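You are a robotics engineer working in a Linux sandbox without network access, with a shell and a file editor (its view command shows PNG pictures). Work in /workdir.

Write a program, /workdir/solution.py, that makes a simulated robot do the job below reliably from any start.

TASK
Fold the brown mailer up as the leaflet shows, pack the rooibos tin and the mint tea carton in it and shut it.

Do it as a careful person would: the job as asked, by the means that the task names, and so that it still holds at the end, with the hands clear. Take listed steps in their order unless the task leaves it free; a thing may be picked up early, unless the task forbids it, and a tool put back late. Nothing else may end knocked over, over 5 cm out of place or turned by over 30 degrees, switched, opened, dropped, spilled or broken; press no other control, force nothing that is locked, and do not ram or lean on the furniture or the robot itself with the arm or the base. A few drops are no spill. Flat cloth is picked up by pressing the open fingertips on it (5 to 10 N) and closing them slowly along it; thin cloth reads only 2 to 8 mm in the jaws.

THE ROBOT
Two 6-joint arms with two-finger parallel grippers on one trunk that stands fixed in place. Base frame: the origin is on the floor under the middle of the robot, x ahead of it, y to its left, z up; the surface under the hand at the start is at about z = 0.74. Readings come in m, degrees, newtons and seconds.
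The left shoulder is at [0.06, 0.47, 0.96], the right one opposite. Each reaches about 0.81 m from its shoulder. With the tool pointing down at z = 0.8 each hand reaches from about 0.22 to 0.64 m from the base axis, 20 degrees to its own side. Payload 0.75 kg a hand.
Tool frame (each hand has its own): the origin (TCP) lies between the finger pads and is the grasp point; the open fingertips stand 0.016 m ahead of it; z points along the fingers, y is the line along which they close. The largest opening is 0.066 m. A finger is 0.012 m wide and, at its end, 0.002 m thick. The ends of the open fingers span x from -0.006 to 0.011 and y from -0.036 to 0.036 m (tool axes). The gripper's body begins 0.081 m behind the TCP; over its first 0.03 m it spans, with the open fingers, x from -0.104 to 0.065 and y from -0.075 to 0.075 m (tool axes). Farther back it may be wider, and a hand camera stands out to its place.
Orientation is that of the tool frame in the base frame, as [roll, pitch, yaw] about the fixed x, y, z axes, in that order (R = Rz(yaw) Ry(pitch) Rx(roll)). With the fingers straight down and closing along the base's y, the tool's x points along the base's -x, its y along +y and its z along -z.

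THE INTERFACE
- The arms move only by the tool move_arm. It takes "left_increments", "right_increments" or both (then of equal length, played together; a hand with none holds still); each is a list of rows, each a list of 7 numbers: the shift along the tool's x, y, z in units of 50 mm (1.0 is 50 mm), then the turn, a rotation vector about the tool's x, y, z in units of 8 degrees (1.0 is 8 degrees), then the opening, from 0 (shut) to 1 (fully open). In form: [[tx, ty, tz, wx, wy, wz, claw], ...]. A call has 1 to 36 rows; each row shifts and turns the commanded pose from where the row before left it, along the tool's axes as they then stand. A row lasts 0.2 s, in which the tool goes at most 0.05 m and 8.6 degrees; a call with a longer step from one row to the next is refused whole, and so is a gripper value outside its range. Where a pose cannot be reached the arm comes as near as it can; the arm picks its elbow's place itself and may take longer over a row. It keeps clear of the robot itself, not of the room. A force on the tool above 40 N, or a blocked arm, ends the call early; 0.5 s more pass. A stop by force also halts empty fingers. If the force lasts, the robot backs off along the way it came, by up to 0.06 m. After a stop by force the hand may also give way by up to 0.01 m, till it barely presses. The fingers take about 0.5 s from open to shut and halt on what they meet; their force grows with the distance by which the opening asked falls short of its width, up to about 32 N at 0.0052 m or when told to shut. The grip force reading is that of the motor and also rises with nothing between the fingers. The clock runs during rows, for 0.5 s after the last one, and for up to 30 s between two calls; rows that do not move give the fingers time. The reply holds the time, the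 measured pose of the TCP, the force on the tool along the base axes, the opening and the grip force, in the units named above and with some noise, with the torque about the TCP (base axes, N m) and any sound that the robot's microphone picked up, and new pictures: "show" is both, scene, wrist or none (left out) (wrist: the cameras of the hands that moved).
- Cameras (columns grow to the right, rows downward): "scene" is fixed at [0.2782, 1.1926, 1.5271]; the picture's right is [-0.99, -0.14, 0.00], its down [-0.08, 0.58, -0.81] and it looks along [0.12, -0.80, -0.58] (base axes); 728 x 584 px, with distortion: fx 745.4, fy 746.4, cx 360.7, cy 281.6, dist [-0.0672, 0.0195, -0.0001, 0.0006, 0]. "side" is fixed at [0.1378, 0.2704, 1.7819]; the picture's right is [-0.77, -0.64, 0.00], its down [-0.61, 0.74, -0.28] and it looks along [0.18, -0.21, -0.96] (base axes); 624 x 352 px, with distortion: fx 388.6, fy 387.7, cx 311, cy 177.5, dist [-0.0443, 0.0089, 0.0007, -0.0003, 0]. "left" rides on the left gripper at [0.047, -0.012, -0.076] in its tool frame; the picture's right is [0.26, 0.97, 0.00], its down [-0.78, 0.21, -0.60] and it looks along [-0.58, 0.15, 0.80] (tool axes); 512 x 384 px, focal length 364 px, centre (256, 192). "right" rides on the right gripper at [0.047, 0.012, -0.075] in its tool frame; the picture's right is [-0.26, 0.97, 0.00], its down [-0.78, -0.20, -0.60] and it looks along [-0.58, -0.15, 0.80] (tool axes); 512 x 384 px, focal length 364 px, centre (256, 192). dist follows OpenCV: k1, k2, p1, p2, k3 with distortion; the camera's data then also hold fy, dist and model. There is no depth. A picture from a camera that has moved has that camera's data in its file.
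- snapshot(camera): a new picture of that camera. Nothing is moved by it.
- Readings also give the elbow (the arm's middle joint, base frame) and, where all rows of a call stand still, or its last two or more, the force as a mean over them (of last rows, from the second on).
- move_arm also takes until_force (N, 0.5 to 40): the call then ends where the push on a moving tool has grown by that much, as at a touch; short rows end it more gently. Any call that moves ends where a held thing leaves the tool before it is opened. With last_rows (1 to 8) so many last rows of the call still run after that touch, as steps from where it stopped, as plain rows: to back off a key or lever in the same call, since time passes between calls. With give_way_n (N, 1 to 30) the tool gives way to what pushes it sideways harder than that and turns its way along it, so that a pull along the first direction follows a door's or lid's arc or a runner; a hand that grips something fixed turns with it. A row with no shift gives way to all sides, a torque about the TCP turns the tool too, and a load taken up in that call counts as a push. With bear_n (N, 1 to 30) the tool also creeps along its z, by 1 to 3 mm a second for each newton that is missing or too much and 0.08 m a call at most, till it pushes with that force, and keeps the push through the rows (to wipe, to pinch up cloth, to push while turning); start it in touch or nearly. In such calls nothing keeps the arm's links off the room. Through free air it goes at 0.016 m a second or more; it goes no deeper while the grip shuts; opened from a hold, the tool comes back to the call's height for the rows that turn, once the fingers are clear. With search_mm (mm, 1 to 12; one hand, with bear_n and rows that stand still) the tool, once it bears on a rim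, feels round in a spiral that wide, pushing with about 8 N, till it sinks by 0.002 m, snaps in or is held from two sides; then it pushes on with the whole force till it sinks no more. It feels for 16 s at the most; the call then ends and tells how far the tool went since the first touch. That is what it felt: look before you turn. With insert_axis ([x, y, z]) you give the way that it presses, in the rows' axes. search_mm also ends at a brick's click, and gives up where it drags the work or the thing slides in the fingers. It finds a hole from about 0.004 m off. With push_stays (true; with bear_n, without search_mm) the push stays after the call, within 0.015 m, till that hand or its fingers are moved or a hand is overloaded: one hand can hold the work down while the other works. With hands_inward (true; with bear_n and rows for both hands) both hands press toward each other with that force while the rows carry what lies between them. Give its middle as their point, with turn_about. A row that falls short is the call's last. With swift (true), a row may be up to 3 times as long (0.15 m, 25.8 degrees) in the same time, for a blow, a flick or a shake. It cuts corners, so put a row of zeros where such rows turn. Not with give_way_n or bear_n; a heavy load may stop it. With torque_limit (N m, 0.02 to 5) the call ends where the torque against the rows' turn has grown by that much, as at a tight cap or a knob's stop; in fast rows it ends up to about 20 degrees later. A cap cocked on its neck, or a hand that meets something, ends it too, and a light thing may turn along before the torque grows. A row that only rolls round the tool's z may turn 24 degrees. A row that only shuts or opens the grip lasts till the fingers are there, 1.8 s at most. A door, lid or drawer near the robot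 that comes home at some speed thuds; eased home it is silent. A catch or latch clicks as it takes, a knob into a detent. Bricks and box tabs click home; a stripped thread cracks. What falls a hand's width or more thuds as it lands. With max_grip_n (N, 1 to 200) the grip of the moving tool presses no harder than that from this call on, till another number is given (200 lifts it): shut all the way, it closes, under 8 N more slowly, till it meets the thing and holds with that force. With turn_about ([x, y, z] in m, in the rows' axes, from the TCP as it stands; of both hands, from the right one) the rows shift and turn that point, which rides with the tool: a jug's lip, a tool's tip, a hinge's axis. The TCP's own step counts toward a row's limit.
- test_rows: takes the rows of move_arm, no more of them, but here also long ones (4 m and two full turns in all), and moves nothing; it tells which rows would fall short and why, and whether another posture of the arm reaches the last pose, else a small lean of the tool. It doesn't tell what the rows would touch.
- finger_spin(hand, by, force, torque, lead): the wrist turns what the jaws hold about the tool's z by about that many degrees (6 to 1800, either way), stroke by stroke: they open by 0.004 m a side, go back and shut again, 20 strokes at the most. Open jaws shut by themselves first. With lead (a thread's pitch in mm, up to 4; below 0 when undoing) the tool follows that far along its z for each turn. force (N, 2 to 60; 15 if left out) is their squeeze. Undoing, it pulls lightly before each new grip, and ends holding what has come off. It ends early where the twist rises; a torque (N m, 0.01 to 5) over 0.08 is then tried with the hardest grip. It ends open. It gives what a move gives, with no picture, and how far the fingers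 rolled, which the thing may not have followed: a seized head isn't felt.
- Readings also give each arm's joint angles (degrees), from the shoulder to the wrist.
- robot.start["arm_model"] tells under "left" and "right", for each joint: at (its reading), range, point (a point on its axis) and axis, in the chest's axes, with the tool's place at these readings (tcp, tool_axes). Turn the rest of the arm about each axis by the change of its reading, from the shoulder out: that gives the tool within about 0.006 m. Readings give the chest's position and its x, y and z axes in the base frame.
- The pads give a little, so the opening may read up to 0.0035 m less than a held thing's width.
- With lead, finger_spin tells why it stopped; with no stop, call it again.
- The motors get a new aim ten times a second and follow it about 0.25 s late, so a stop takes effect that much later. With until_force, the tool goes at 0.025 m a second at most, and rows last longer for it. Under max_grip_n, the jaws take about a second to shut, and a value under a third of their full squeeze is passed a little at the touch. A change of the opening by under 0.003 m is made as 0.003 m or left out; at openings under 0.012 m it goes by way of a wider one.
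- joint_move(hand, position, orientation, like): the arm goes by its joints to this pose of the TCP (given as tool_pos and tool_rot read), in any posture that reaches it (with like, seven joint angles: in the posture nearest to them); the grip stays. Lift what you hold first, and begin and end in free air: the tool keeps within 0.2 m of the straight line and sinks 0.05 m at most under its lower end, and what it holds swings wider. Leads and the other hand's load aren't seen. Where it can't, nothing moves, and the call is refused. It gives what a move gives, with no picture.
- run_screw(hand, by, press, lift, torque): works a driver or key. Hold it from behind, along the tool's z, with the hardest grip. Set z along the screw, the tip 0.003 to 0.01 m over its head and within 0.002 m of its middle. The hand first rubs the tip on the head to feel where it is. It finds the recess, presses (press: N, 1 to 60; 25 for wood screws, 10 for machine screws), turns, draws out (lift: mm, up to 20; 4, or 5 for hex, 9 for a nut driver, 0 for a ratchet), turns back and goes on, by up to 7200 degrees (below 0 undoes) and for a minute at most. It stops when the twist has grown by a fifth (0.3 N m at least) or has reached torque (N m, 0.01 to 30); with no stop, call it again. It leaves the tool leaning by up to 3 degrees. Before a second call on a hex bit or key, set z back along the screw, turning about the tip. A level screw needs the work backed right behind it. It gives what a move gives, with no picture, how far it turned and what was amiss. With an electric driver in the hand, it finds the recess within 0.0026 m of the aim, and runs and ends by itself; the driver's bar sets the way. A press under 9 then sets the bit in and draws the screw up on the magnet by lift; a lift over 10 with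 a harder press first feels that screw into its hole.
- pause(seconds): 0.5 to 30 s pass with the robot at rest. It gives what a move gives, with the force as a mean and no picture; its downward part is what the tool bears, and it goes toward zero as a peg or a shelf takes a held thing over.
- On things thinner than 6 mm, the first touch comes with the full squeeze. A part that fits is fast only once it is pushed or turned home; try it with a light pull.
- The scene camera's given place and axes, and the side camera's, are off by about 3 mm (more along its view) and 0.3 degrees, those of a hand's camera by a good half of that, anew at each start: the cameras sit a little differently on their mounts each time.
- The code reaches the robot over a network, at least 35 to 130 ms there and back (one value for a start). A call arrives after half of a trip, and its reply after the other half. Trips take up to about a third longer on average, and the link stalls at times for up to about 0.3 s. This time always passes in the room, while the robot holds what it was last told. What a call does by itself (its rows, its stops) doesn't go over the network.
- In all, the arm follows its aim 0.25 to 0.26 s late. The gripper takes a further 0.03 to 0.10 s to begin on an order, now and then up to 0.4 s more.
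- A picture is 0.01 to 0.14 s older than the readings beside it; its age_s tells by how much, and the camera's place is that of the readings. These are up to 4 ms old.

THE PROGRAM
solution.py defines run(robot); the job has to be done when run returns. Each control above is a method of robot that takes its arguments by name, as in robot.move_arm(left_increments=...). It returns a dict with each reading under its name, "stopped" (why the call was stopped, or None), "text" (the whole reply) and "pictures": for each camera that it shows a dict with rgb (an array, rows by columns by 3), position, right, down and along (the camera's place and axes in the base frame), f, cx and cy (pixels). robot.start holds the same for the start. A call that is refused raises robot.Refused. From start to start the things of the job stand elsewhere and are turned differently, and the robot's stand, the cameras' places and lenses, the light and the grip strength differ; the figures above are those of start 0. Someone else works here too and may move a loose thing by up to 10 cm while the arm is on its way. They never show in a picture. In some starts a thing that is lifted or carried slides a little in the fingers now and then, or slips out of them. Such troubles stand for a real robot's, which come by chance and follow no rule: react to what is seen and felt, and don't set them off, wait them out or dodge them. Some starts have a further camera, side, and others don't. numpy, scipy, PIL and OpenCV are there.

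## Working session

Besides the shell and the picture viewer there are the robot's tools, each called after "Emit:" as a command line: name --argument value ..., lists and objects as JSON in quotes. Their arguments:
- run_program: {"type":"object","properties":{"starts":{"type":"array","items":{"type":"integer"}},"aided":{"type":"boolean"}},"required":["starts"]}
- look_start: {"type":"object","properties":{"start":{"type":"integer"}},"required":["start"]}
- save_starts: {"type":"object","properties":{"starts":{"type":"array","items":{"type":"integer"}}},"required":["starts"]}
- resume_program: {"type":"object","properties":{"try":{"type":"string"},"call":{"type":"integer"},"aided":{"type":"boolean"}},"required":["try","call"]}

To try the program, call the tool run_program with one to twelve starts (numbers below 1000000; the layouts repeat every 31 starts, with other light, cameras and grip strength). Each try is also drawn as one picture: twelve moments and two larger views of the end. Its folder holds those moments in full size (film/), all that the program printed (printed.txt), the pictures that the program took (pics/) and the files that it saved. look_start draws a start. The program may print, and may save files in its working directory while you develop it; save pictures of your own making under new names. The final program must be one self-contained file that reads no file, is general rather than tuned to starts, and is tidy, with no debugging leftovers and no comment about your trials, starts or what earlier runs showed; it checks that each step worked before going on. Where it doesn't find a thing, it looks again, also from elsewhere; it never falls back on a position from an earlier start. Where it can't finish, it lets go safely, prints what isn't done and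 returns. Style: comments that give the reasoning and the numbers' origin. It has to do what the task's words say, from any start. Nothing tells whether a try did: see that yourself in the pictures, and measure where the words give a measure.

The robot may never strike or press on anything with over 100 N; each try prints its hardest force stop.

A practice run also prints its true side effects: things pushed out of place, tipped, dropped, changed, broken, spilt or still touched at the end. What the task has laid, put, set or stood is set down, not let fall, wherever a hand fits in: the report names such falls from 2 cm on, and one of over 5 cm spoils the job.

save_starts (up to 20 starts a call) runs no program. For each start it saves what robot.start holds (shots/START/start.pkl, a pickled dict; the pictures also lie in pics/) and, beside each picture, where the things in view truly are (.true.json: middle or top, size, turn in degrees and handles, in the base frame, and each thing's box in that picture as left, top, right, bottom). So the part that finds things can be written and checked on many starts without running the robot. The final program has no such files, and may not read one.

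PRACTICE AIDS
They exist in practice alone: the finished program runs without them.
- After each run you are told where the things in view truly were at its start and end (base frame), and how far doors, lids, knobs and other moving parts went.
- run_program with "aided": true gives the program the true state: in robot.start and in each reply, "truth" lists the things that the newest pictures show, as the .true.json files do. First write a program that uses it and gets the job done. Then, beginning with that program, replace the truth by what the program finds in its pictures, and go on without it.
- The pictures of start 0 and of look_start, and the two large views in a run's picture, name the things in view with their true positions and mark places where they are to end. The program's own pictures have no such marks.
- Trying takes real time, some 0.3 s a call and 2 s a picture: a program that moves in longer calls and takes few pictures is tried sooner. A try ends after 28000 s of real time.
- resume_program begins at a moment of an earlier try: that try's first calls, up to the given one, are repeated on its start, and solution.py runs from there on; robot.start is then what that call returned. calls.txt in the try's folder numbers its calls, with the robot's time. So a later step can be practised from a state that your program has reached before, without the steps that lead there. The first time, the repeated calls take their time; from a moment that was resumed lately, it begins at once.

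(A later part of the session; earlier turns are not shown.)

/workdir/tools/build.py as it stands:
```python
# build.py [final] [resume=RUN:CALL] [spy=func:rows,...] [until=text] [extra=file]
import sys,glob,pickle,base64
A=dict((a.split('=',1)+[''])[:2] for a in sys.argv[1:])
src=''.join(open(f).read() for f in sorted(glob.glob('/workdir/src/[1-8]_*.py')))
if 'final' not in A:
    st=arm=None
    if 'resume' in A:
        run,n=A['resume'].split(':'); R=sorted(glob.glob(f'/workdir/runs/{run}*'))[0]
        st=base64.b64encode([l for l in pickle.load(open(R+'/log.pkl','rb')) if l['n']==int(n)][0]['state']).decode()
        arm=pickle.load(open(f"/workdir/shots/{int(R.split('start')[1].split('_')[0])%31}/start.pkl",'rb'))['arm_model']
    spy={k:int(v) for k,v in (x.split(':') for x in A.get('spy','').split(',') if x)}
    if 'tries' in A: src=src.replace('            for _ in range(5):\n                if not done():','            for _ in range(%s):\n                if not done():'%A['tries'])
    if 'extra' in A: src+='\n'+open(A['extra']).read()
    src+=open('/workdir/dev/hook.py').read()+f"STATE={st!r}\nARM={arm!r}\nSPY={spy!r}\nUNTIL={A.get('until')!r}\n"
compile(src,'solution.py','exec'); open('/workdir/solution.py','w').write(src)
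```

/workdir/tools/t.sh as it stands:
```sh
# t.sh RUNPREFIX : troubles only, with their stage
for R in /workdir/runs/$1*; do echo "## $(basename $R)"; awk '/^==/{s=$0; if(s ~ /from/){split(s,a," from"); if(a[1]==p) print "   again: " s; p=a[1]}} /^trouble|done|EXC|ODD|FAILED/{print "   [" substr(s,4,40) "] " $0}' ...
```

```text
truly, at the start (base frame, m): brown mailer middle [0.361, -0.008, 0.741], turned -57.0 degrees; rooibos tin middle [0.352, 0.271, 0.749], turned 124.0 degrees; brown mailer inside top [0.364, -0.006, 0.743], turned -57.0 degrees; mint tea carton middle [0.422, -0.3, 0.749], turned -146.0 degrees; brown mailer right front ear middle [0.352, -0.156, 0.741], turned to -0.0 degrees (shut 90.0, open 0.0); brown mailer right wall top middle [0.45, -0.147, 0.741], turned to 0.0 degrees (shut 90.0, open 0.0); brown mailer right outer wall middle [0.431, -0.117, 0.741], turned to -0.0 degrees (shut 90.0, open 0.0); brown mailer right inner wall middle [0.468, -0.176, 0.741], turned to 0.0 degrees (shut 90.0, open 0.0); brown mailer front wall middle [0.287, -0.055, 0.741], turned to 0.0 degrees (shut 90.0, open 0.0); brown mailer right back ear middle [0.498, -0.062, 0.741], turned to 0.0 degrees (shut 90.0, open 0.0); brown mailer left back ear middle [0.369, 0.14, 0.741], turned to 0.0 degrees (shut 90.0, open 0.0); brown mailer left outer wall middle [0.29, 0.101, 0.741], turned to -0.0 degrees (shut 90.0, open 0.0); brown mailer left wall top middle [0.271, 0.131, 0.741], turned to 0.0 degrees (shut 90.0, open 0.0); brown mailer left inner wall middle [0.253, 0.16, 0.741], turned to 0.0 degrees (shut 90.0, open 0.0); brown mailer back wall middle [0.435, 0.04, 0.741], turned to -0.0 degrees (shut 90.0, open 0.0); brown mailer left lid wing middle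 [0.448, 0.179, 0.741], turned to 0.0 degrees (shut 90.0, open 0.0)
truly, at the end (base frame, m): brown mailer middle [0.373, 0.004, 0.741], turned -91.0 degrees; rooibos tin middle [0.381, 0.037, 0.752], turned -1.0 degrees; brown mailer inside top [0.377, 0.004, 0.743], turned -91.0 degrees; mint tea carton middle [0.378, -0.035, 0.752], turned 0.0 degrees; brown mailer left wall top middle [0.375, 0.099, 0.805], turned to 81.3 degrees (shut 90.0, open 0.0); brown mailer right wall top middle [0.372, -0.091, 0.805], turned to 79.5 degrees (shut 90.0, open 0.0); brown mailer left outer wall middle [0.375, 0.103, 0.773], turned to 89.6 degrees (shut 90.0, open 0.0); brown mailer left inner wall middle [0.374, 0.096, 0.775], turned to 97.9 degrees (shut 90.0, open 0.0); brown mailer right outer wall middle [0.372, -0.094, 0.773], turned to 89.7 degrees (shut 90.0, open 0.0); brown mailer left front ear middle [0.343, 0.1, 0.772], turned to 89.6 degrees (shut 90.0, open 0.0); brown mailer left back ear middle [0.406, 0.099, 0.771], turned to 89.5 degrees (shut 90.0, open 0.0); brown mailer left lid wing middle [0.376, 0.088, 0.779], turned to 98.3 degrees (shut 90.0, open 0.0); brown mailer right back ear middle [0.403, -0.091, 0.771], turned to 89.5 degrees (shut 90.0, open 0.0); brown mailer right inner wall middle [0.372, -0.087, 0.775], turned to 99.7 degrees (shut 90.0, open 0.0); brown mailer right front ear middle [0.34, -0.09, 0.772], turned to 89.5 degrees (shut 90.0, open 0.0); brown mailer right lid wing middle [0.373, -0.079, 0.779], turned to 98.6 degrees (shut 90.0, open 0.0)
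truly, parts that move: brown mailer right front ear turns from 90 (shut) to 0 (open) degrees: -0 at the start, -39.9 to 172 on the way, 89.5 at the end; brown mailer right wall top turns from 90 (shut) to 0 (open) degrees: 0 at the start, -1.6 to 80.8 on the way, 79.5 at the end; brown mailer right outer wall turns from 90 (shut) to 0 (open) degrees: -0 at the start, -0.1 to 90.9 on the way, 89.7 at the end; brown mailer right inner wall turns from 90 (shut) to 0 (open) degrees: 0 at the start, -0.1 to 110.6 on the way, 99.7 at the end; brown mailer front wall turns from 90 (shut) to 0 (open) degrees: 0 at the start, 0 to 149.8 on the way, 89.3 at the end; brown mailer right back ear turns from 90 (shut) to 0 (open) degrees: 0 at the start, -13.3 to 172 on the way, 89.5 at the end; brown mailer left back ear turns from 90 (shut) to 0 (open) degrees: 0 at the start, -26.5 to 172 on the way, 89.5 at the end; brown mailer left outer wall turns from 90 (shut) to 0 (open) degrees: -0 at the start, -0 to 90.6 on the way, 89.6 at the end

start 142: the program ran to its end; ended at 855 s after 321 calls; force stops 0; side effects: none; picture: runs/096_start142/film.png
truly, at the start (base frame, m): brown mailer middle [0.304, -0.007, 0.741], turned -88.0 degrees; rooibos tin middle [0.378, 0.309, 0.749], turned -57.0 degrees; brown mailer inside top [0.308, -0.007, 0.743], turned -88.0 degrees; mint tea carton middle [0.396, -0.294, 0.749], turned 32.0 degrees; brown mailer right back ear middle [0.396, -0.123, 0.741], turned to 0.0 degrees (shut 90.0, open 0.0); brown mailer right wall top middle [0.311, -0.172, 0.741], turned to 0.0 degrees (shut 90.0, open 0.0); brown mailer right outer wall middle [0.31, -0.137, 0.741], turned to -0.0 degrees (shut 90.0, open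 0.0); brown mailer right inner wall middle [0.312, -0.206, 0.741], turned to 0.0 degrees (shut 90.0, open 0.0); brown mailer right lid wing middle [0.483, -0.11, 0.741], turned to 0.0 degrees (shut 90.0, open 0.0); brown mailer left back ear middle [0.386, 0.117, 0.741], turned to 0.0 degrees (shut 90.0, open 0.0); brown mailer left inner wall middle [0.296, 0.192, 0.741], turned to 0.0 degrees (shut 90.0, open 0.0); brown mailer left wall top middle [0.298, 0.158, 0.741], turned to 0.0 degrees (shut 90.0, open 0.0); brown mailer left outer wall middle [0.299, 0.123, 0.741], turned to -0.0 degrees (shut 90.0, open 0.0); brown mailer back wall middle [0.392, -0.003, 0.741], turned to -0.0 degrees (shut 90.0, open 0.0); brown mailer left lid wing middle [0.475, 0.11, 0.741], turned to 0.0 degrees (shut 90.0, open 0.0); brown mailer right front ear middle [0.223, -0.13, 0.741], turned to -0.0 degrees (shut 90.0, open 0.0)
truly, at the end (base frame, m): brown mailer middle [0.378, -0.001, 0.741], turned -93.0 degrees; rooibos tin middle [0.386, 0.039, 0.752], turned -4.0 degrees; brown mailer inside top [0.382, -0.001, 0.743], turned -93.0 degrees; mint tea carton middle [0.386, -0.038, 0.752], turned 178.0 degrees; brown mailer right wall top middle [0.374, -0.096, 0.805], turned to 89.3 degrees (shut 90.0, open 0.0); brown mailer left wall top middle [0.382, 0.095, 0.804], turned to 92.2 degrees (shut 90.0, open 0.0); brown mailer right outer wall middle [0.374, -0.099, 0.773], turned to 89.6 degrees (shut 90.0, open 0.0); brown mailer left outer wall middle [0.383, 0.098, 0.773], turned to 89.6 degrees (shut 90.0, open 0.0); brown mailer right back ear middle [0.405, -0.097, 0.771], turned to 89.5 degrees (shut 90.0, open 0.0); brown mailer right inner wall middle [0.374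, -0.092, 0.774], turned to 90.0 degrees (shut 90.0, open 0.0); brown mailer left front ear middle [0.351, 0.096, 0.772], turned to 89.5 degrees (shut 90.0, open 0.0); brown mailer right front ear middle [0.342, -0.094, 0.772], turned to 89.5 degrees (shut 90.0, open 0.0); brown mailer left inner wall middle [0.382, 0.091, 0.773], turned to 87.2 degrees (shut 90.0, open 0.0); brown mailer right lid wing middle [0.376, -0.084, 0.779], turned to 98.1 degrees (shut 90.0, open 0.0); brown mailer left back ear middle [0.413, 0.093, 0.771], turned to 89.5 degrees (shut 90.0, open 0.0); brown mailer left lid wing middle [0.383, 0.084, 0.779], turned to 96.7 degrees (shut 90.0, open 0.0)
truly, parts that move: brown mailer right back ear turns from 90 (shut) to 0 (open) degrees: 0 at the start, -13.8 to 172 on the way, 89.5 at the end; brown mailer right wall top turns from 90 (shut) to 0 (open) degrees: 0 at the start, -1.4 to 91.7 on the way, 89.3 at the end; brown mailer right outer wall turns from 90 (shut) to 0 (open) degrees: -0 at the start, -0 to 90.7 on the way, 89.6 at the end; brown mailer right inner wall turns from 90 (shut) to 0 (open) degrees: 0 at the start, -0.1 to 107.4 on the way, 90 at the end; brown mailer right lid wing turns from 90 (shut) to 0 (open) degrees: 0 at the start, -0.4 to 172 on the way, 98.1 at the end; brown mailer left back ear turns from 90 (shut) to 0 (open) degrees: 0 at the start, -27.8 to 172 on the way, 89.5 at the end; brown mailer left inner wall turns from 90 (shut) to 0 (open) degrees: 0 at the start, 0 to 108.3 on the way, 87.2 at the end; brown mailer left wall top turns from 90 (shut) to 0 (open) degrees: 0 at the start, -0.1 to 93.8 on the way, 92.2 at the end

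start 143: the program ran to its end; ended at 891 s after 334 calls; force stops 0; side effects: none; picture: runs/096_start143/film.png
truly, at the start (base frame, m): brown mailer middle [0.344, -0.124, 0.741], turned -110.0 degrees; rooibos tin middle [0.31, 0.145, 0.749], turned -112.0 degrees; brown mailer inside top [0.348, -0.125, 0.743], turned -110.0 degrees; mint tea carton middle [0.455, -0.421, 0.749], turned -29.0 degrees; brown mailer left front ear middle [0.303, 0.018, 0.741], turned to -0.0 degrees (shut 90.0, open 0.0); brown mailer left outer wall middle [0.388, -0.002, 0.741], turned to -0.0 degrees (shut 90.0, open 0.0); brown mailer left wall top middle [0.4, 0.031, 0.741], turned to 0.0 degrees (shut 90.0, open 0.0); brown mailer front wall middle [0.262, -0.094, 0.741], turned to 0.0 degrees (shut 90.0, open 0.0); brown mailer left inner wall middle [0.412, 0.063, 0.741], turned to 0.0 degrees (shut 90.0, open 0.0); brown mailer left back ear middle [0.466, -0.04, 0.741], turned to 0.0 degrees (shut 90.0, open 0.0); brown mailer right inner wall middle [0.276, -0.311, 0.741], turned to 0.0 degrees (shut 90.0, open 0.0); brown mailer back wall middle [0.427, -0.154, 0.741], turned to -0.0 degrees (shut 90.0, open 0.0); brown mailer right wall top middle [0.288, -0.279, 0.741], turned to 0.0 degrees (shut 90.0, open 0.0); brown mailer right outer wall middle [0.3, -0.246, 0.741], turned to -0.0 degrees (shut 90.0, open 0.0); brown mailer right front ear middle [0.222, -0.207, 0.741], turned to -0.0 degrees (shut 90.0, open 0.0); brown mailer right back ear middle [0.385, -0.266, 0.741], turned to 0.0 degrees (shut 90.0, open 0.0)
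truly, at the end (base frame, m): brown mailer middle [0.377, -0.007, 0.741], turned -91.0 degrees; rooibos tin middle [0.383, 0.029, 0.752], turned -1.0 degrees; brown mailer inside top [0.381, -0.007, 0.743], turned -91.0 degrees; mint tea carton middle [0.382, -0.045, 0.752], turned 0.0 degrees; brown mailer right wall top middle [0.376, -0.103, 0.805], turned to 81.1 degrees (shut 90.0, open 0.0); brown mailer left wall top middle [0.379, 0.088, 0.805], turned to 89.0 degrees (shut 90.0, open 0.0); brown mailer right outer wall middle [0.376, -0.106, 0.773], turned to 89.6 degrees (shut 90.0, open 0.0); brown mailer right inner wall middle [0.376, -0.099, 0.775], turned to 98.2 degrees (shut 90.0, open 0.0); brown mailer right back ear middle [0.407, -0.103, 0.771], turned to 89.5 degrees (shut 90.0, open 0.0); brown mailer right front ear middle [0.344, -0.102, 0.772], turned to 89.5 degrees (shut 90.0, open 0.0); brown mailer left outer wall middle [0.379, 0.091, 0.773], turned to 89.6 degrees (shut 90.0, open 0.0); brown mailer right lid wing middle [0.377, -0.091, 0.779], turned to 98.2 degrees (shut 90.0, open 0.0); brown mailer left front ear middle [0.347, 0.088, 0.772], turned to 89.5 degrees (shut 90.0, open 0.0); brown mailer left inner wall middle [0.379, 0.084, 0.774], turned to 90.3 degrees (shut 90.0, open 0.0); brown mailer left back ear middle [0.41, 0.087, 0.771], turned to 89.5 degrees (shut 90.0, open 0.0); brown mailer left lid wing middle [0.38, 0.076, 0.779], turned to 98.4 degrees (shut 90.0, open 0.0)
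truly, parts that move: brown mailer left front ear turns from 90 (shut) to 0 (open) degrees: -0 at the start, -37.4 to 172 on the way, 89.5 at the end; brown mailer left outer wall turns from 90 (shut) to 0 (open) degrees: -0 at the start, -0 to 90.6 on the way, 89.6 at the end; brown mailer left wall top turns from 90 (shut) to 0 (open) degrees: 0 at the start, -1.6 to 98.7 on the way, 89 at the end; brown mailer front wall turns from 90 (shut) to 0 (open) degrees: 0 at the start, 0 to 149.2 on the way, 89.4 at the end; brown mailer left inner wall turns from 90 (shut) to 0 (open) degrees: 0 at the start, -0.1 to 107.8 on the way, 90.3 at the end; brown mailer left back ear turns from 90 (shut) to 0 (open) degrees: 0 at the start, -24.6 to 172 on the way, 89.5 at the end; brown mailer right inner wall turns from 90 (shut) to 0 (open) degrees: 0 at the start, -0.1 to 110 on the way, 98.2 at the end; brown mailer back wall turns from 90 (shut) to 0 (open) degrees: -0 at the start, -0.1 to 146.6 on the way, 90.9 at the end

start 144: the program ran to its end; ended at 865 s after 329 calls; force stops 0; side effects: none; picture: runs/096_start144/film.png
truly, at the start (base frame, m): brown mailer middle [0.354, 0.12, 0.741], turned -69.0 degrees; rooibos tin middle [0.437, 0.438, 0.749], turned 22.0 degrees; brown mailer inside top [0.358, 0.122, 0.743], turned -69.0 degrees; mint tea carton middle [0.393, -0.224, 0.749], turned 28.0 degrees; brown mailer left back ear middle [0.393, 0.263, 0.741], turned to 0.0 degrees (shut 90.0, open 0.0); brown mailer left inner wall middle [0.283, 0.306, 0.741], turned to 0.0 degrees (shut 90.0, open 0.0); brown mailer left wall top middle [0.296, 0.274, 0.741], turned to 0.0 degrees (shut 90.0, open 0.0); brown mailer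 left lid wing middle [0.478, 0.285, 0.741], turned to 0.0 degrees (shut 90.0, open 0.0); brown mailer left outer wall middle [0.308, 0.242, 0.741], turned to -0.0 degrees (shut 90.0, open 0.0); brown mailer right front ear middle [0.316, -0.023, 0.741], turned to -0.0 degrees (shut 90.0, open 0.0); brown mailer right outer wall middle [0.401, -0.001, 0.741], turned to -0.0 degrees (shut 90.0, open 0.0); brown mailer back wall middle [0.437, 0.152, 0.741], turned to -0.0 degrees (shut 90.0, open 0.0); brown mailer front wall middle [0.272, 0.089, 0.741], turned to 0.0 degrees (shut 90.0, open 0.0); brown mailer right wall top middle [0.413, -0.034, 0.741], turned to 0.0 degrees (shut 90.0, open 0.0); brown mailer left front ear middle [0.231, 0.201, 0.741], turned to -0.0 degrees (shut 90.0, open 0.0); brown mailer lid middle [0.517, 0.182, 0.741], turned to -0.0 degrees (shut 90.0, open 0.0)
truly, at the end (base frame, m): brown mailer middle [0.38, 0.007, 0.741], turned -89.0 degrees; rooibos tin middle [0.384, 0.04, 0.752], turned -177.0 degrees; brown mailer inside top [0.384, 0.007, 0.743], turned -89.0 degrees; mint tea carton middle [0.385, -0.033, 0.752], turned -177.0 degrees; brown mailer left wall top middle [0.378, 0.102, 0.805], turned to 81.0 degrees (shut 90.0, open 0.0); brown mailer right wall top middle [0.382, -0.088, 0.805], turned to 80.3 degrees (shut 90.0, open 0.0); brown mailer left outer wall middle [0.378, 0.105, 0.773], turned to 89.6 degrees (shut 90.0, open 0.0); brown mailer right outer wall middle [0.383, -0.092, 0.773], turned to 89.6 degrees (shut 90.0, open 0.0); brown mailer left back ear middle [0.409, 0.103, 0.771], turned to 89.5 degrees (shut 90.0, open 0.0); brown mailer left inner wall middle [0.378, 0.098, 0.775], turned to 98.3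 degrees (shut 90.0, open 0.0); brown mailer right front ear middle [0.351, -0.089, 0.772], turned to 89.5 degrees (shut 90.0, open 0.0); brown mailer right inner wall middle [0.382, -0.084, 0.775], turned to 98.9 degrees (shut 90.0, open 0.0); brown mailer left front ear middle [0.347, 0.101, 0.772], turned to 89.5 degrees (shut 90.0, open 0.0); brown mailer right back ear middle [0.413, -0.088, 0.771], turned to 89.5 degrees (shut 90.0, open 0.0); brown mailer left lid wing middle [0.38, 0.091, 0.779], turned to 97.9 degrees (shut 90.0, open 0.0); brown mailer right lid wing middle [0.383, -0.077, 0.779], turned to 98.0 degrees (shut 90.0, open 0.0)
truly, parts that move: brown mailer left back ear turns from 90 (shut) to 0 (open) degrees: 0 at the start, -27.8 to 166.9 on the way, 89.5 at the end; brown mailer left inner wall turns from 90 (shut) to 0 (open) degrees: 0 at the start, 0 to 106.4 on the way, 98.3 at the end; brown mailer left wall top turns from 90 (shut) to 0 (open) degrees: 0 at the start, -0.2 to 97.8 on the way, 81 at the end; brown mailer left lid wing turns from 90 (shut) to 0 (open) degrees: 0 at the start, -14.5 to 172 on the way, 97.9 at the end; brown mailer left outer wall turns from 90 (shut) to 0 (open) degrees: -0 at the start, -0.1 to 90.6 on the way, 89.6 at the end; brown mailer right front ear turns from 90 (shut) to 0 (open) degrees: -0 at the start, -39.4 to 168.1 on the way, 89.5 at the end; brown mailer right outer wall turns from 90 (shut) to 0 (open) degrees: -0 at the start, -0.1 to 90.9 on the way, 89.6 at the end; brown mailer back wall turns from 90 (shut) to 0 (open) degrees: -0 at the start, -0.1 to 148.1 on the way, 90.9 at the end

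start 145: the program ran to its end; ended at 885 s after 340 calls; force stops 0; side effects: none; picture: runs/096_start145/film.png
truly, at the start (base frame, m): brown mailer middle [0.324, -0.055, 0.741], turned -96.0 degrees; rooibos tin middle [0.338, 0.246, 0.749], turned -173.0 degrees; brown mailer inside top [0.328, -0.055, 0.743], turned -96.0 degrees; mint tea carton middle [0.456, -0.327, 0.749], turned -73.0 degrees; brown mailer left outer wall middle [0.336, 0.075, 0.741], turned to -0.0 degrees (shut 90.0, open 0.0); brown mailer left wall top middle [0.34, 0.109, 0.741], turned to 0.0 degrees (shut 90.0, open 0.0); brown mailer left inner wall middle [0.343, 0.143, 0.741], turned to 0.0 degrees (shut 90.0, open 0.0); brown mailer left back ear middle [0.421, 0.056, 0.741], turned to 0.0 degrees (shut 90.0, open 0.0); brown mailer left front ear middle [0.249, 0.073, 0.741], turned to -0.0 degrees (shut 90.0, open 0.0); brown mailer right back ear middle [0.398, -0.183, 0.741], turned to 0.0 degrees (shut 90.0, open 0.0); brown mailer right wall top middle [0.308, -0.219, 0.741], turned to 0.0 degrees (shut 90.0, open 0.0); brown mailer right outer wall middle [0.311, -0.184, 0.741], turned to -0.0 degrees (shut 90.0, open 0.0); brown mailer right lid wing middle [0.487, -0.182, 0.741], turned to 0.0 degrees (shut 90.0, open 0.0); brown mailer right inner wall middle [0.304, -0.253, 0.741], turned to 0.0 degrees (shut 90.0, open 0.0); brown mailer back wall middle [0.411, -0.063, 0.741], turned to -0.0 degrees (shut 90.0, open 0.0); brown mailer front wall middle [0.236, -0.046, 0.741], turned to 0.0 degrees (shut 90.0, open 0.0)
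truly, at the end (base frame, m): brown mailer middle [0.369, 0.003, 0.741], turned -90.0 degrees; rooibos tin middle [0.375, 0.041, 0.752], turned -1.0 degrees; brown mailer inside top [0.373, 0.003, 0.743], turned -90.0 degrees; mint tea carton middle [0.375, -0.034, 0.752], turned -180.0 degrees; brown mailer left wall top middle [0.37, 0.098, 0.805], turned to 81.7 degrees (shut 90.0, open 0.0); brown mailer right wall top middle [0.369, -0.092, 0.805], turned to 81.4 degrees (shut 90.0, open 0.0); brown mailer left outer wall middle [0.37, 0.102, 0.773], turned to 89.6 degrees (shut 90.0, open 0.0); brown mailer right outer wall middle [0.368, -0.095, 0.773], turned to 89.6 degrees (shut 90.0, open 0.0); brown mailer left inner wall middle [0.37, 0.095, 0.775], turned to 97.6 degrees (shut 90.0, open 0.0); brown mailer left back ear middle [0.401, 0.098, 0.771], turned to 89.5 degrees (shut 90.0, open 0.0); brown mailer left front ear middle [0.338, 0.099, 0.772], turned to 89.5 degrees (shut 90.0, open 0.0); brown mailer right back ear middle [0.399, -0.092, 0.771], turned to 89.5 degrees (shut 90.0, open 0.0); brown mailer right inner wall middle [0.369, -0.088, 0.775], turned to 97.8 degrees (shut 90.0, open 0.0); brown mailer right front ear middle [0.337, -0.092, 0.772], turned to 89.5 degrees (shut 90.0, open 0.0); brown mailer left lid wing middle [0.371, 0.087, 0.779], turned to 98.8 degrees (shut 90.0, open 0.0); brown mailer right lid wing middle [0.37, -0.08, 0.779], turned to 98.4 degrees (shut 90.0, open 0.0)
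truly, parts that move: brown mailer left outer wall turns from 90 (shut) to 0 (open) degrees: -0 at the start, -0.1 to 90.6 on the way, 89.6 at the end; brown mailer left wall top turns from 90 (shut) to 0 (open) degrees: 0 at the start, -0.1 to 98.6 on the way, 81.7 at the end; brown mailer left inner wall turns from 90 (shut) to 0 (open) degrees: 0 at the start, 0 to 104.7 on the way, 97.6 at the end; brown mailer left back ear turns from 90 (shut) to 0 (open) degrees: 0 at the start, -25.4 to 172 on the way, 89.5 at the end; brown mailer left front ear turns from 90 (shut) to 0 (open) degrees: -0 at the start, -36 to 172 on the way, 89.5 at the end; brown mailer right back ear turns from 90 (shut) to 0 (open) degrees: 0 at the start, -13 to 172 on the way, 89.5 at the end; brown mailer right wall top turns from 90 (shut) to 0 (open) degrees: 0 at the start, -0.1 to 96.9 on the way, 81.4 at the end; brown mailer right outer wall turns from 90 (shut) to 0 (open) degrees: -0 at the start, -0.1 to 90.8 on the way, 89.6 at the end

start 146: the program ran to its end; ended at 876 s after 332 calls; force stops 0; side effects: none; picture: runs/096_start146/film.png
truly, at the start (base frame, m): brown mailer middle [0.292, -0.039, 0.741], turned -72.0 degrees; rooibos tin middle [0.452, 0.313, 0.749], turned -122.0 degrees; brown mailer inside top [0.295, -0.038, 0.743], turned -72.0 degrees; mint tea carton middle [0.443, -0.437, 0.749], turned 72.0 degrees; brown mailer right inner wall middle [0.353, -0.228, 0.741], turned to 0.0 degrees (shut 90.0, open 0.0); brown mailer right wall top middle [0.343, -0.196, 0.741], turned to 0.0 degrees (shut 90.0, open 0.0); brown mailer right outer wall middle [0.332, -0.163, 0.741], turned to -0.0 degrees (shut 90.0,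 open 0.0); brown mailer right back ear middle [0.411, -0.126, 0.741], turned to 0.0 degrees (shut 90.0, open 0.0); brown mailer right front ear middle [0.246, -0.18, 0.741], turned to -0.0 degrees (shut 90.0, open 0.0); brown mailer left outer wall middle [0.252, 0.085, 0.741], turned to -0.0 degrees (shut 90.0, open 0.0); brown mailer left wall top middle [0.241, 0.118, 0.741], turned to 0.0 degrees (shut 90.0, open 0.0); brown mailer left back ear middle [0.337, 0.102, 0.741], turned to 0.0 degrees (shut 90.0, open 0.0); brown mailer left inner wall middle [0.23, 0.15, 0.741], turned to 0.0 degrees (shut 90.0, open 0.0); brown mailer left front ear middle [0.172, 0.048, 0.741], turned to -0.0 degrees (shut 90.0, open 0.0); brown mailer right lid wing middle [0.492, -0.09, 0.741], turned to 0.0 degrees (shut 90.0, open 0.0); brown mailer back wall middle [0.376, -0.012, 0.741], turned to -0.0 degrees (shut 90.0, open 0.0)
truly, at the end (base frame, m): brown mailer middle [0.366, 0.007, 0.741], turned -91.0 degrees; rooibos tin middle [0.376, 0.044, 0.752], turned 179.0 degrees; mint tea carton middle [0.372, -0.034, 0.752], turned 0.0 degrees; brown mailer left wall top middle [0.368, 0.103, 0.805], turned to 87.5 degrees (shut 90.0, open 0.0); brown mailer right wall top middle [0.364, -0.088, 0.805], turned to 87.1 degrees (shut 90.0, open 0.0); brown mailer left outer wall middle [0.368, 0.106, 0.773], turned to 89.6 degrees (shut 90.0, open 0.0); brown mailer left inner wall middle [0.368, 0.099, 0.774], turned to 91.8 degrees (shut 90.0, open 0.0); brown mailer right outer wall middle [0.364, -0.091, 0.773], turned to 89.6 degrees (shut 90.0, open 0.0); brown mailer left lid wing middle [0.369, 0.091, 0.779], turned to 98.0 degrees (shut 90.0, open 0.0); brown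 mailer right inner wall middle [0.364, -0.084, 0.774], turned to 92.3 degrees (shut 90.0, open 0.0); brown mailer right lid wing middle [0.365, -0.076, 0.779], turned to 98.1 degrees (shut 90.0, open 0.0); brown mailer lid middle [0.366, 0.007, 0.802], turned to 91.5 degrees (shut 90.0, open 0.0); brown mailer back wall middle [0.422, 0.006, 0.773], turned to 90.9 degrees (shut 90.0, open 0.0); brown mailer tuck flap middle [0.312, 0.008, 0.772], turned to 88.1 degrees (shut 90.0, open 0.0); brown mailer front wall middle [0.309, 0.009, 0.773], turned to 89.4 degrees (shut 90.0, open 0.0); thick post middle [0.305, -0.548, 0.808], turned -90.0 degrees
truly, parts that move: brown mailer right inner wall turns from 90 (shut) to 0 (open) degrees: 0 at the start, 0 to 108.8 on the way, 92.3 at the end; brown mailer right wall top turns from 90 (shut) to 0 (open) degrees: 0 at the start, -1.4 to 96.9 on the way, 87.1 at the end; brown mailer right outer wall turns from 90 (shut) to 0 (open) degrees: -0 at the start, -0.1 to 90.9 on the way, 89.6 at the end; brown mailer right back ear turns from 90 (shut) to 0 (open) degrees: 0 at the start, -14.7 to 172 on the way, 89.5 at the end; brown mailer right front ear turns from 90 (shut) to 0 (open) degrees: -0 at the start, -41.2 to 172 on the way, 89.5 at the end; brown mailer left outer wall turns from 90 (shut) to 0 (open) degrees: -0 at the start, -0 to 90.6 on the way, 89.6 at the end; brown mailer left wall top turns from 90 (shut) to 0 (open) degrees: 0 at the start, -0.1 to 97.9 on the way, 87.5 at the end; brown mailer left back ear turns from 90 (shut) to 0 (open) degrees: 0 at the start, -28.4 to 172 on the way, 89.5 at the end

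start 147: the program ran to its end; ended at 898 s after 355 calls; force stops 0; side effects: none; picture: runs/096_start147/film.png
truly, at the start (base frame, m): brown mailer middle [0.354, 0.008, 0.741], turned -88.0 degrees; rooibos tin middle [0.506, 0.273, 0.749], turned -129.0 degrees; brown mailer inside top [0.358, 0.008, 0.743], turned -88.0 degrees; mint tea carton middle [0.276, -0.292, 0.749], turned -69.0 degrees; brown mailer left outer wall middle [0.351, 0.138, 0.741], turned to -0.0 degrees (shut 90.0, open 0.0); brown mailer left wall top middle [0.35, 0.173, 0.741], turned to 0.0 degrees (shut 90.0, open 0.0); brown mailer left inner wall middle [0.349, 0.207, 0.741], turned to 0.0 degrees (shut 90.0, open 0.0); brown mailer left front ear middle [0.265, 0.126, 0.741], turned to -0.0 degrees (shut 90.0, open 0.0); brown mailer left back ear middle [0.438, 0.131, 0.741], turned to 0.0 degrees (shut 90.0, open 0.0); brown mailer front wall middle [0.267, 0.006, 0.741], turned to 0.0 degrees (shut 90.0, open 0.0); brown mailer back wall middle [0.443, 0.011, 0.741], turned to -0.0 degrees (shut 90.0, open 0.0); brown mailer right wall top middle [0.359, -0.156, 0.741], turned to 0.0 degrees (shut 90.0, open 0.0); brown mailer right front ear middle [0.271, -0.114, 0.741], turned to -0.0 degrees (shut 90.0, open 0.0); brown mailer right outer wall middle [0.358, -0.122, 0.741], turned to -0.0 degrees (shut 90.0, open 0.0); brown mailer right inner wall middle [0.36, -0.191, 0.741], turned to 0.0 degrees (shut 90.0, open 0.0); brown mailer left lid wing middle [0.526, 0.123, 0.741], turned to 0.0 degrees (shut 90.0, open 0.0)
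truly, at the end (base frame, m): brown mailer middle [0.372, -0.012, 0.741], turned -95.0 degrees; rooibos tin middle [0.381, 0.025, 0.752], turned 175.0 degrees; brown mailer inside top [0.376, -0.013, 0.743], turned -95.0 degrees; mint tea carton middle [0.375, -0.053, 0.752], turned 175.0 degrees; brown mailer right wall top middle [0.364, -0.107, 0.805], turned to 81.4 degrees (shut 90.0, open 0.0); brown mailer left wall top middle [0.381, 0.083, 0.805], turned to 82.6 degrees (shut 90.0, open 0.0); brown mailer right outer wall middle [0.364, -0.11, 0.773], turned to 89.6 degrees (shut 90.0, open 0.0); brown mailer right back ear middle [0.395, -0.11, 0.771], turned to 89.5 degrees (shut 90.0, open 0.0); brown mailer left outer wall middle [0.381, 0.086, 0.773], turned to 89.6 degrees (shut 90.0, open 0.0); brown mailer right inner wall middle [0.365, -0.103, 0.775], turned to 97.9 degrees (shut 90.0, open 0.0); brown mailer left front ear middle [0.349, 0.085, 0.772], turned to 89.5 degrees (shut 90.0, open 0.0); brown mailer left inner wall middle [0.38, 0.079, 0.774], turned to 96.7 degrees (shut 90.0, open 0.0); brown mailer right front ear middle [0.333, -0.104, 0.772], turned to 89.5 degrees (shut 90.0, open 0.0); brown mailer right lid wing middle [0.367, -0.096, 0.779], turned to 98.1 degrees (shut 90.0, open 0.0); brown mailer left back ear middle [0.411, 0.08, 0.771], turned to 89.5 degrees (shut 90.0, open 0.0); brown mailer left lid wing middle [0.381, 0.071, 0.779], turned to 97.9 degrees (shut 90.0, open 0.0)
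truly, parts that move: brown mailer left outer wall turns from 90 (shut) to 0 (open) degrees: -0 at the start, -0.1 to 90.6 on the way, 89.6 at the end; brown mailer left wall top turns from 90 (shut) to 0 (open) degrees: 0 at the start, -0.1 to 98.6 on the way, 82.6 at the end; brown mailer left inner wall turns from 90 (shut) to 0 (open) degrees: 0 at the start, -0.1 to 105 on the way, 96.7 at the end; brown mailer left front ear turns from 90 (shut) to 0 (open) degrees: -0 at the start, -38.3 to 172 on the way, 89.5 at the end; brown mailer left back ear turns from 90 (shut) to 0 (open) degrees: 0 at the start, -24.4 to 172 on the way, 89.5 at the end; brown mailer front wall turns from 90 (shut) to 0 (open) degrees: 0 at the start, 0 to 149.4 on the way, 89.4 at the end; brown mailer back wall turns from 90 (shut) to 0 (open) degrees: -0 at the start, -0.1 to 146.6 on the way, 90.9 at the end; brown mailer right wall top turns from 90 (shut) to 0 (open) degrees: 0 at the start, -0.1 to 93.6 on the way, 81.4 at the end
```

```bash
cd /workdir && sh tools/t.sh 096 160; tail -qn1 runs/096_start*/printed.txt | sort | uniq -c
```

```text
## 096_start136
   [roll the right wall in from #192 t=476] #216 roll_side<side_wall r 19 85 48 e 2 -6 2 w30.8 | Rbear=89 Rinner=62 Router=88 Rtop=85 Rfear=89 back=86 ODD {'sto
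   [roll the right wall in from #192 t=476] #223 roll_side<side_wall r 18 91 49 w9.9 ODD {'heard': 'click, click'}
   [roll the left wall in from #229 t=574] #250 roll_side<side_wall l 18 92 50 w10.6 | Ltop=81 Linner=100 ODD {'heard': 'click, click'}
   [shut the lid from #332 t=880] done: the mailer is folded, packed and shut
## 096_start137
   [roll the right wall in from #175 t=456] #215 roll_side<side_wall r 18 91 49 w9.6 | Rinner=100 Rtop=80 ODD {'heard': 'click, click'}
   [roll the left wall in from #221 t=566] #241 roll_side<side_wall l 19 92 48 w9.6 ODD {'heard': 'click, click'}
   [shut the lid from #322 t=867] done: the mailer is folded, packed and shut
## 096_start138
   [roll the right wall in from #172 t=438] #202 roll_side<side_wall r 20 92 48 w9.7 | Rinner=101 Rtop=80 ODD {'heard': 'click, click'}
   [roll the left wall in from #208 t=533] #235 roll_side<side_wall l 20 92 49 w9.7 | Ltop=80 Linner=101 ODD {'heard': 'click, click'}
   [pack the rooibos tin from #241 t=631] trouble: the rooibos tin is no longer under the hand
   again: == pack the rooibos tin from #258 t=663
   [shut the lid from #334 t=876] done: the mailer is folded, packed and shut
## 096_start139
   [roll the right wall in from #160 t=429] #192 roll_side<side_wall r 20 93 51 w10.6 | Rtop=81 Rinner=100 ODD {'heard': 'click, click'}
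   [roll the left wall in from #198 t=529] #220 roll_side<side_wall l 18 92 50 w10.8 | Ltop=81 Linner=99 ODD {'heard': 'click, click'}
   [shut the lid from #298 t=819] done: the mailer is folded, packed and shut
## 096_start140
   [roll the right wall in from #161 t=437] #190 roll_side<side_wall r 17 92 48 w9.2 | Rinner=100 Rtop=80 ODD {'heard': 'click, click'}
   [roll the left wall in from #196 t=533] #218 roll_side<side_wall l 19 91 50 w11.0 | Linner=100 Ltop=80 ODD {'heard': 'click, click'}
   [shut the lid from #297 t=832] done: the mailer is folded, packed and shut
## 096_start141
   [roll the right wall in from #199 t=483] #239 roll_side<side_wall r 20 91 48 w9.7 | Rinner=100 Rtop=80 ODD {'heard': 'click, click'}
   [roll the left wall in from #245 t=592] #265 roll_side<side_wall l 20 92 51 w9.7 ODD {'heard': 'click, click'}
   [shut the lid from #346 t=895] done: the mailer is folded, packed and shut
## 096_start142
   [roll the right wall in from #170 t=435] #199 roll_side<side_wall r 17 91 52 w8.8 ODD {'heard': 'click, click'}
   [roll the left wall in from #205 t=528] #225 roll_side<side_wall l 19 92 49 w9.9 | Linner=101 Ltop=80 front=87 ODD {'heard': 'click, click'}
   [shut the lid from #306 t=823] done: the mailer is folded, packed and shut
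## 096_start143
   [roll the right wall in from #182 t=460] #211 roll_side<side_wall r 19 91 50 e 1 -2 3 w9.0 | Rinner=101 Rtop=80 ODD {'heard': 'click, click'}
   [roll the left wall in from #217 t=556] #239 roll_side<side_wall l 19 92 51 w9.7 | Ltop=80 Linner=101 ODD {'heard': 'click, click'}
   [shut the lid from #319 t=856] done: the mailer is folded, packed and shut
## 096_start144
   [roll the right wall in from #169 t=432] #203 roll_side<side_wall r 18 92 50 w12.5 ODD {'heard': 'click, click'}
   [roll the left wall in from #209 t=532] #231 roll_side<side_wall l 18 90 48 w10.2 | Linner=100 Ltop=80 ODD {'heard': 'click, click'}
   [shut the lid from #314 t=832] done: the mailer is folded, packed and shut
## 096_start145
   [roll the right wall in from #179 t=449] #214 roll_side<side_wall r 20 90 50 w15.2 | Rinner=100 Rtop=80 ODD {'heard': 'click, click'}
   [roll the left wall in from #220 t=551] #243 roll_side<side_wall l 19 92 48 w11.3 | Linner=100 Ltop=80 ODD {'heard': 'click, click'}
   [shut the lid from #325 t=852] done: the mailer is folded, packed and shut
## 096_start146
   [roll the right wall in from #148 t=404] #189 roll_side<side_wall r 20 90 47 w10.8 | Rinner=99 Rtop=82 ODD {'heard': 'click, click'}
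   [roll the left wall in from #195 t=511] #215 roll_side<side_wall l 20 91 49 w9.7 | Linner=101 Ltop=80 ODD {'heard': 'click, click'}
   [pack the rooibos tin from #221 t=593] #228 carry<move l 77 308 64 w21.7 | rooi(453 317 0 0) ODD {'stopped in row 6 (left hand)': 'the held thing left the to
   [pack the rooibos tin from #221 t=593] trouble: stopped in row 6 (left hand): the held thing left the tool; the commanded pose is now the measured one
   again: == pack the rooibos tin from #235 t=617
   [shut the lid from #317 t=843] done: the mailer is folded, packed and shut
## 096_start147
   [roll the right wall in from #187 t=453] #217 roll_side<side_wall r 19 91 47 w9.7 ODD {'heard': 'click, click'}
   [roll the left wall in from #223 t=547] #249 roll_side<side_wall l 19 92 50 w9.0 ODD {'heard': 'click, click'}
   [pack the rooibos tin from #255 t=642] trouble: the rooibos tin is no longer under the hand
   again: == pack the rooibos tin from #266 t=661
   [shut the lid from #340 t=865] done: the mailer is folded, packed and shut
```

View /workdir/runs/096_start141/film.png

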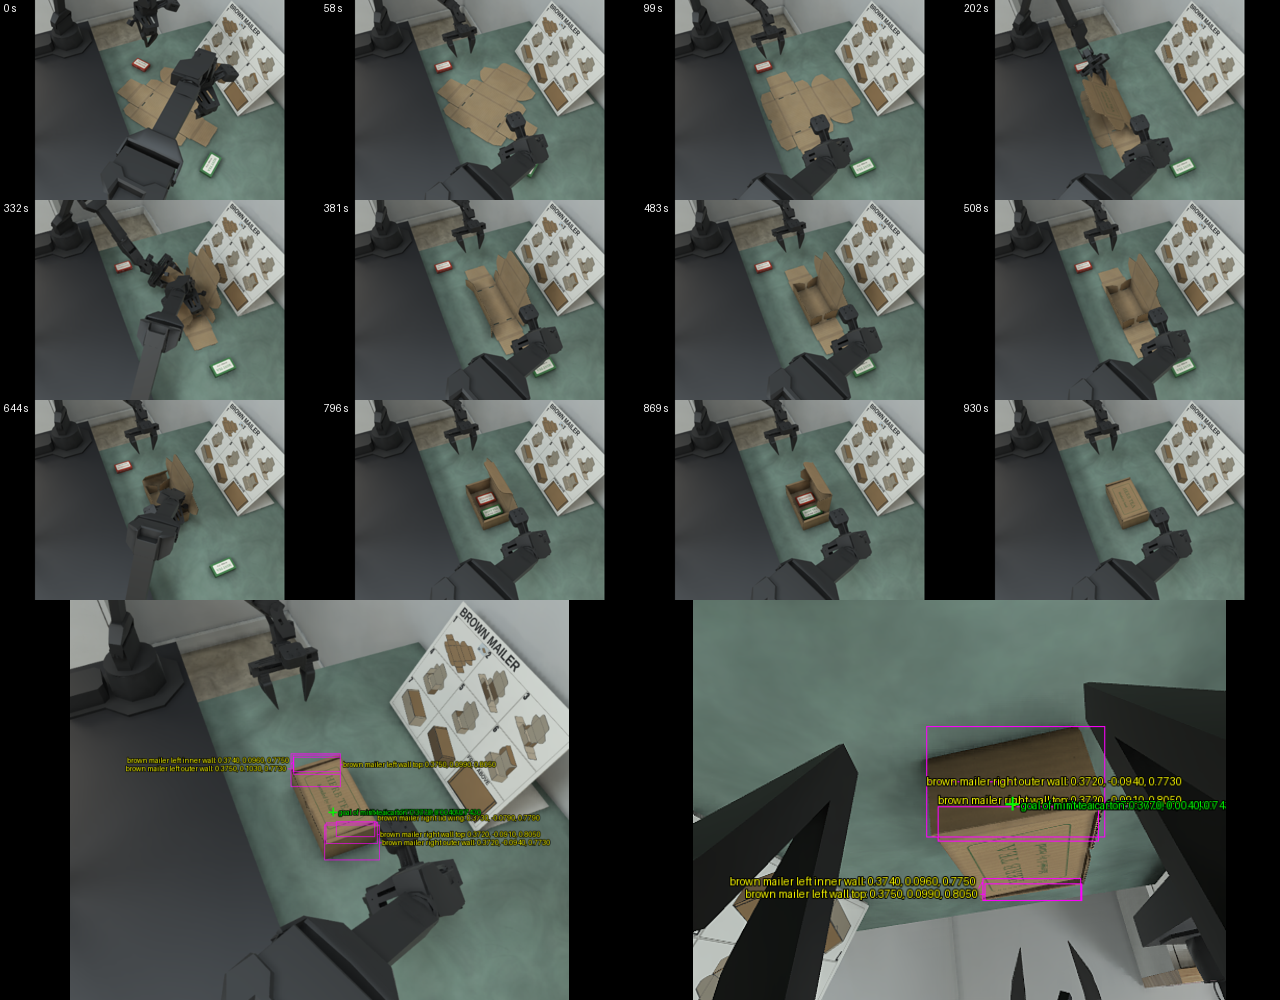

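```bash
cd /workdir && python3 tools/build.py final && wc -l solution.py && python3 -m pyflakes solution.py 2>&1 | head; grep -nE "truth|open\(|pickle|\.json|np\.load|imwrite|imread" solution.py; md5sum solution.py; sed -n 1,60p solution.py; cp solution.py keep/final_097.py
```

```text
2087 solution.py
python3.13: No module named pyflakes
51dd8204dd22d2fc17eb0b69fcdd279d  solution.py
"""Folds a die-cut mailer, packs the rooibos tin and the mint tea carton in it, and shuts it.

The mailer is modelled as rigid panels on hinges. One filter fits its pose and hinge angles, and the
errors of the arms' readings, to the pictures. Every fold is a path given in the mailer's own frame;
it is followed by a look, and is repeated if the look shows that it has not held.

Lengths are in metres and angles in degrees, unless a name or a comment says otherwise.
"""
import re
from contextlib import suppress
from itertools import combinations

import cv2
import numpy as np
from scipy.ndimage import map_coordinates
from scipy.optimize import minimize
from scipy.spatial.transform import Rotation

SIDES = ('left', 'right')
X, Y, Z = np.eye(3)
NO_FORCE = np.zeros(3)
TABLE = 0.74


class Trouble(Exception):
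    """A step has gone wrong; it may be tried again."""


class Unfinished(Exception):
    """A step has failed too often."""


# ---------------------------------------------------------------------------------------------------
# Poses (4 x 4 matrices)
# ---------------------------------------------------------------------------------------------------

def pose(p, R=np.eye(3)):
    T = np.eye(4)
    T[:3, :3], T[:3, 3] = R, p
    return T


def inv(T):
    return pose(-T[:3, :3].T @ T[:3, 3], T[:3, :3].T)


def apply(T, points):
    return np.asarray(points, float) @ T[:3, :3].T + T[:3, 3]


def unit(v):
    return np.asarray(v, float) / np.linalg.norm(v)


def cs(angle):
    return np.cos(np.radians(angle)), np.sin(np.radians(angle))


def rodrigues(vector):
    return cv2.Rodrigues(np.asarray(vector, float))[0]
```

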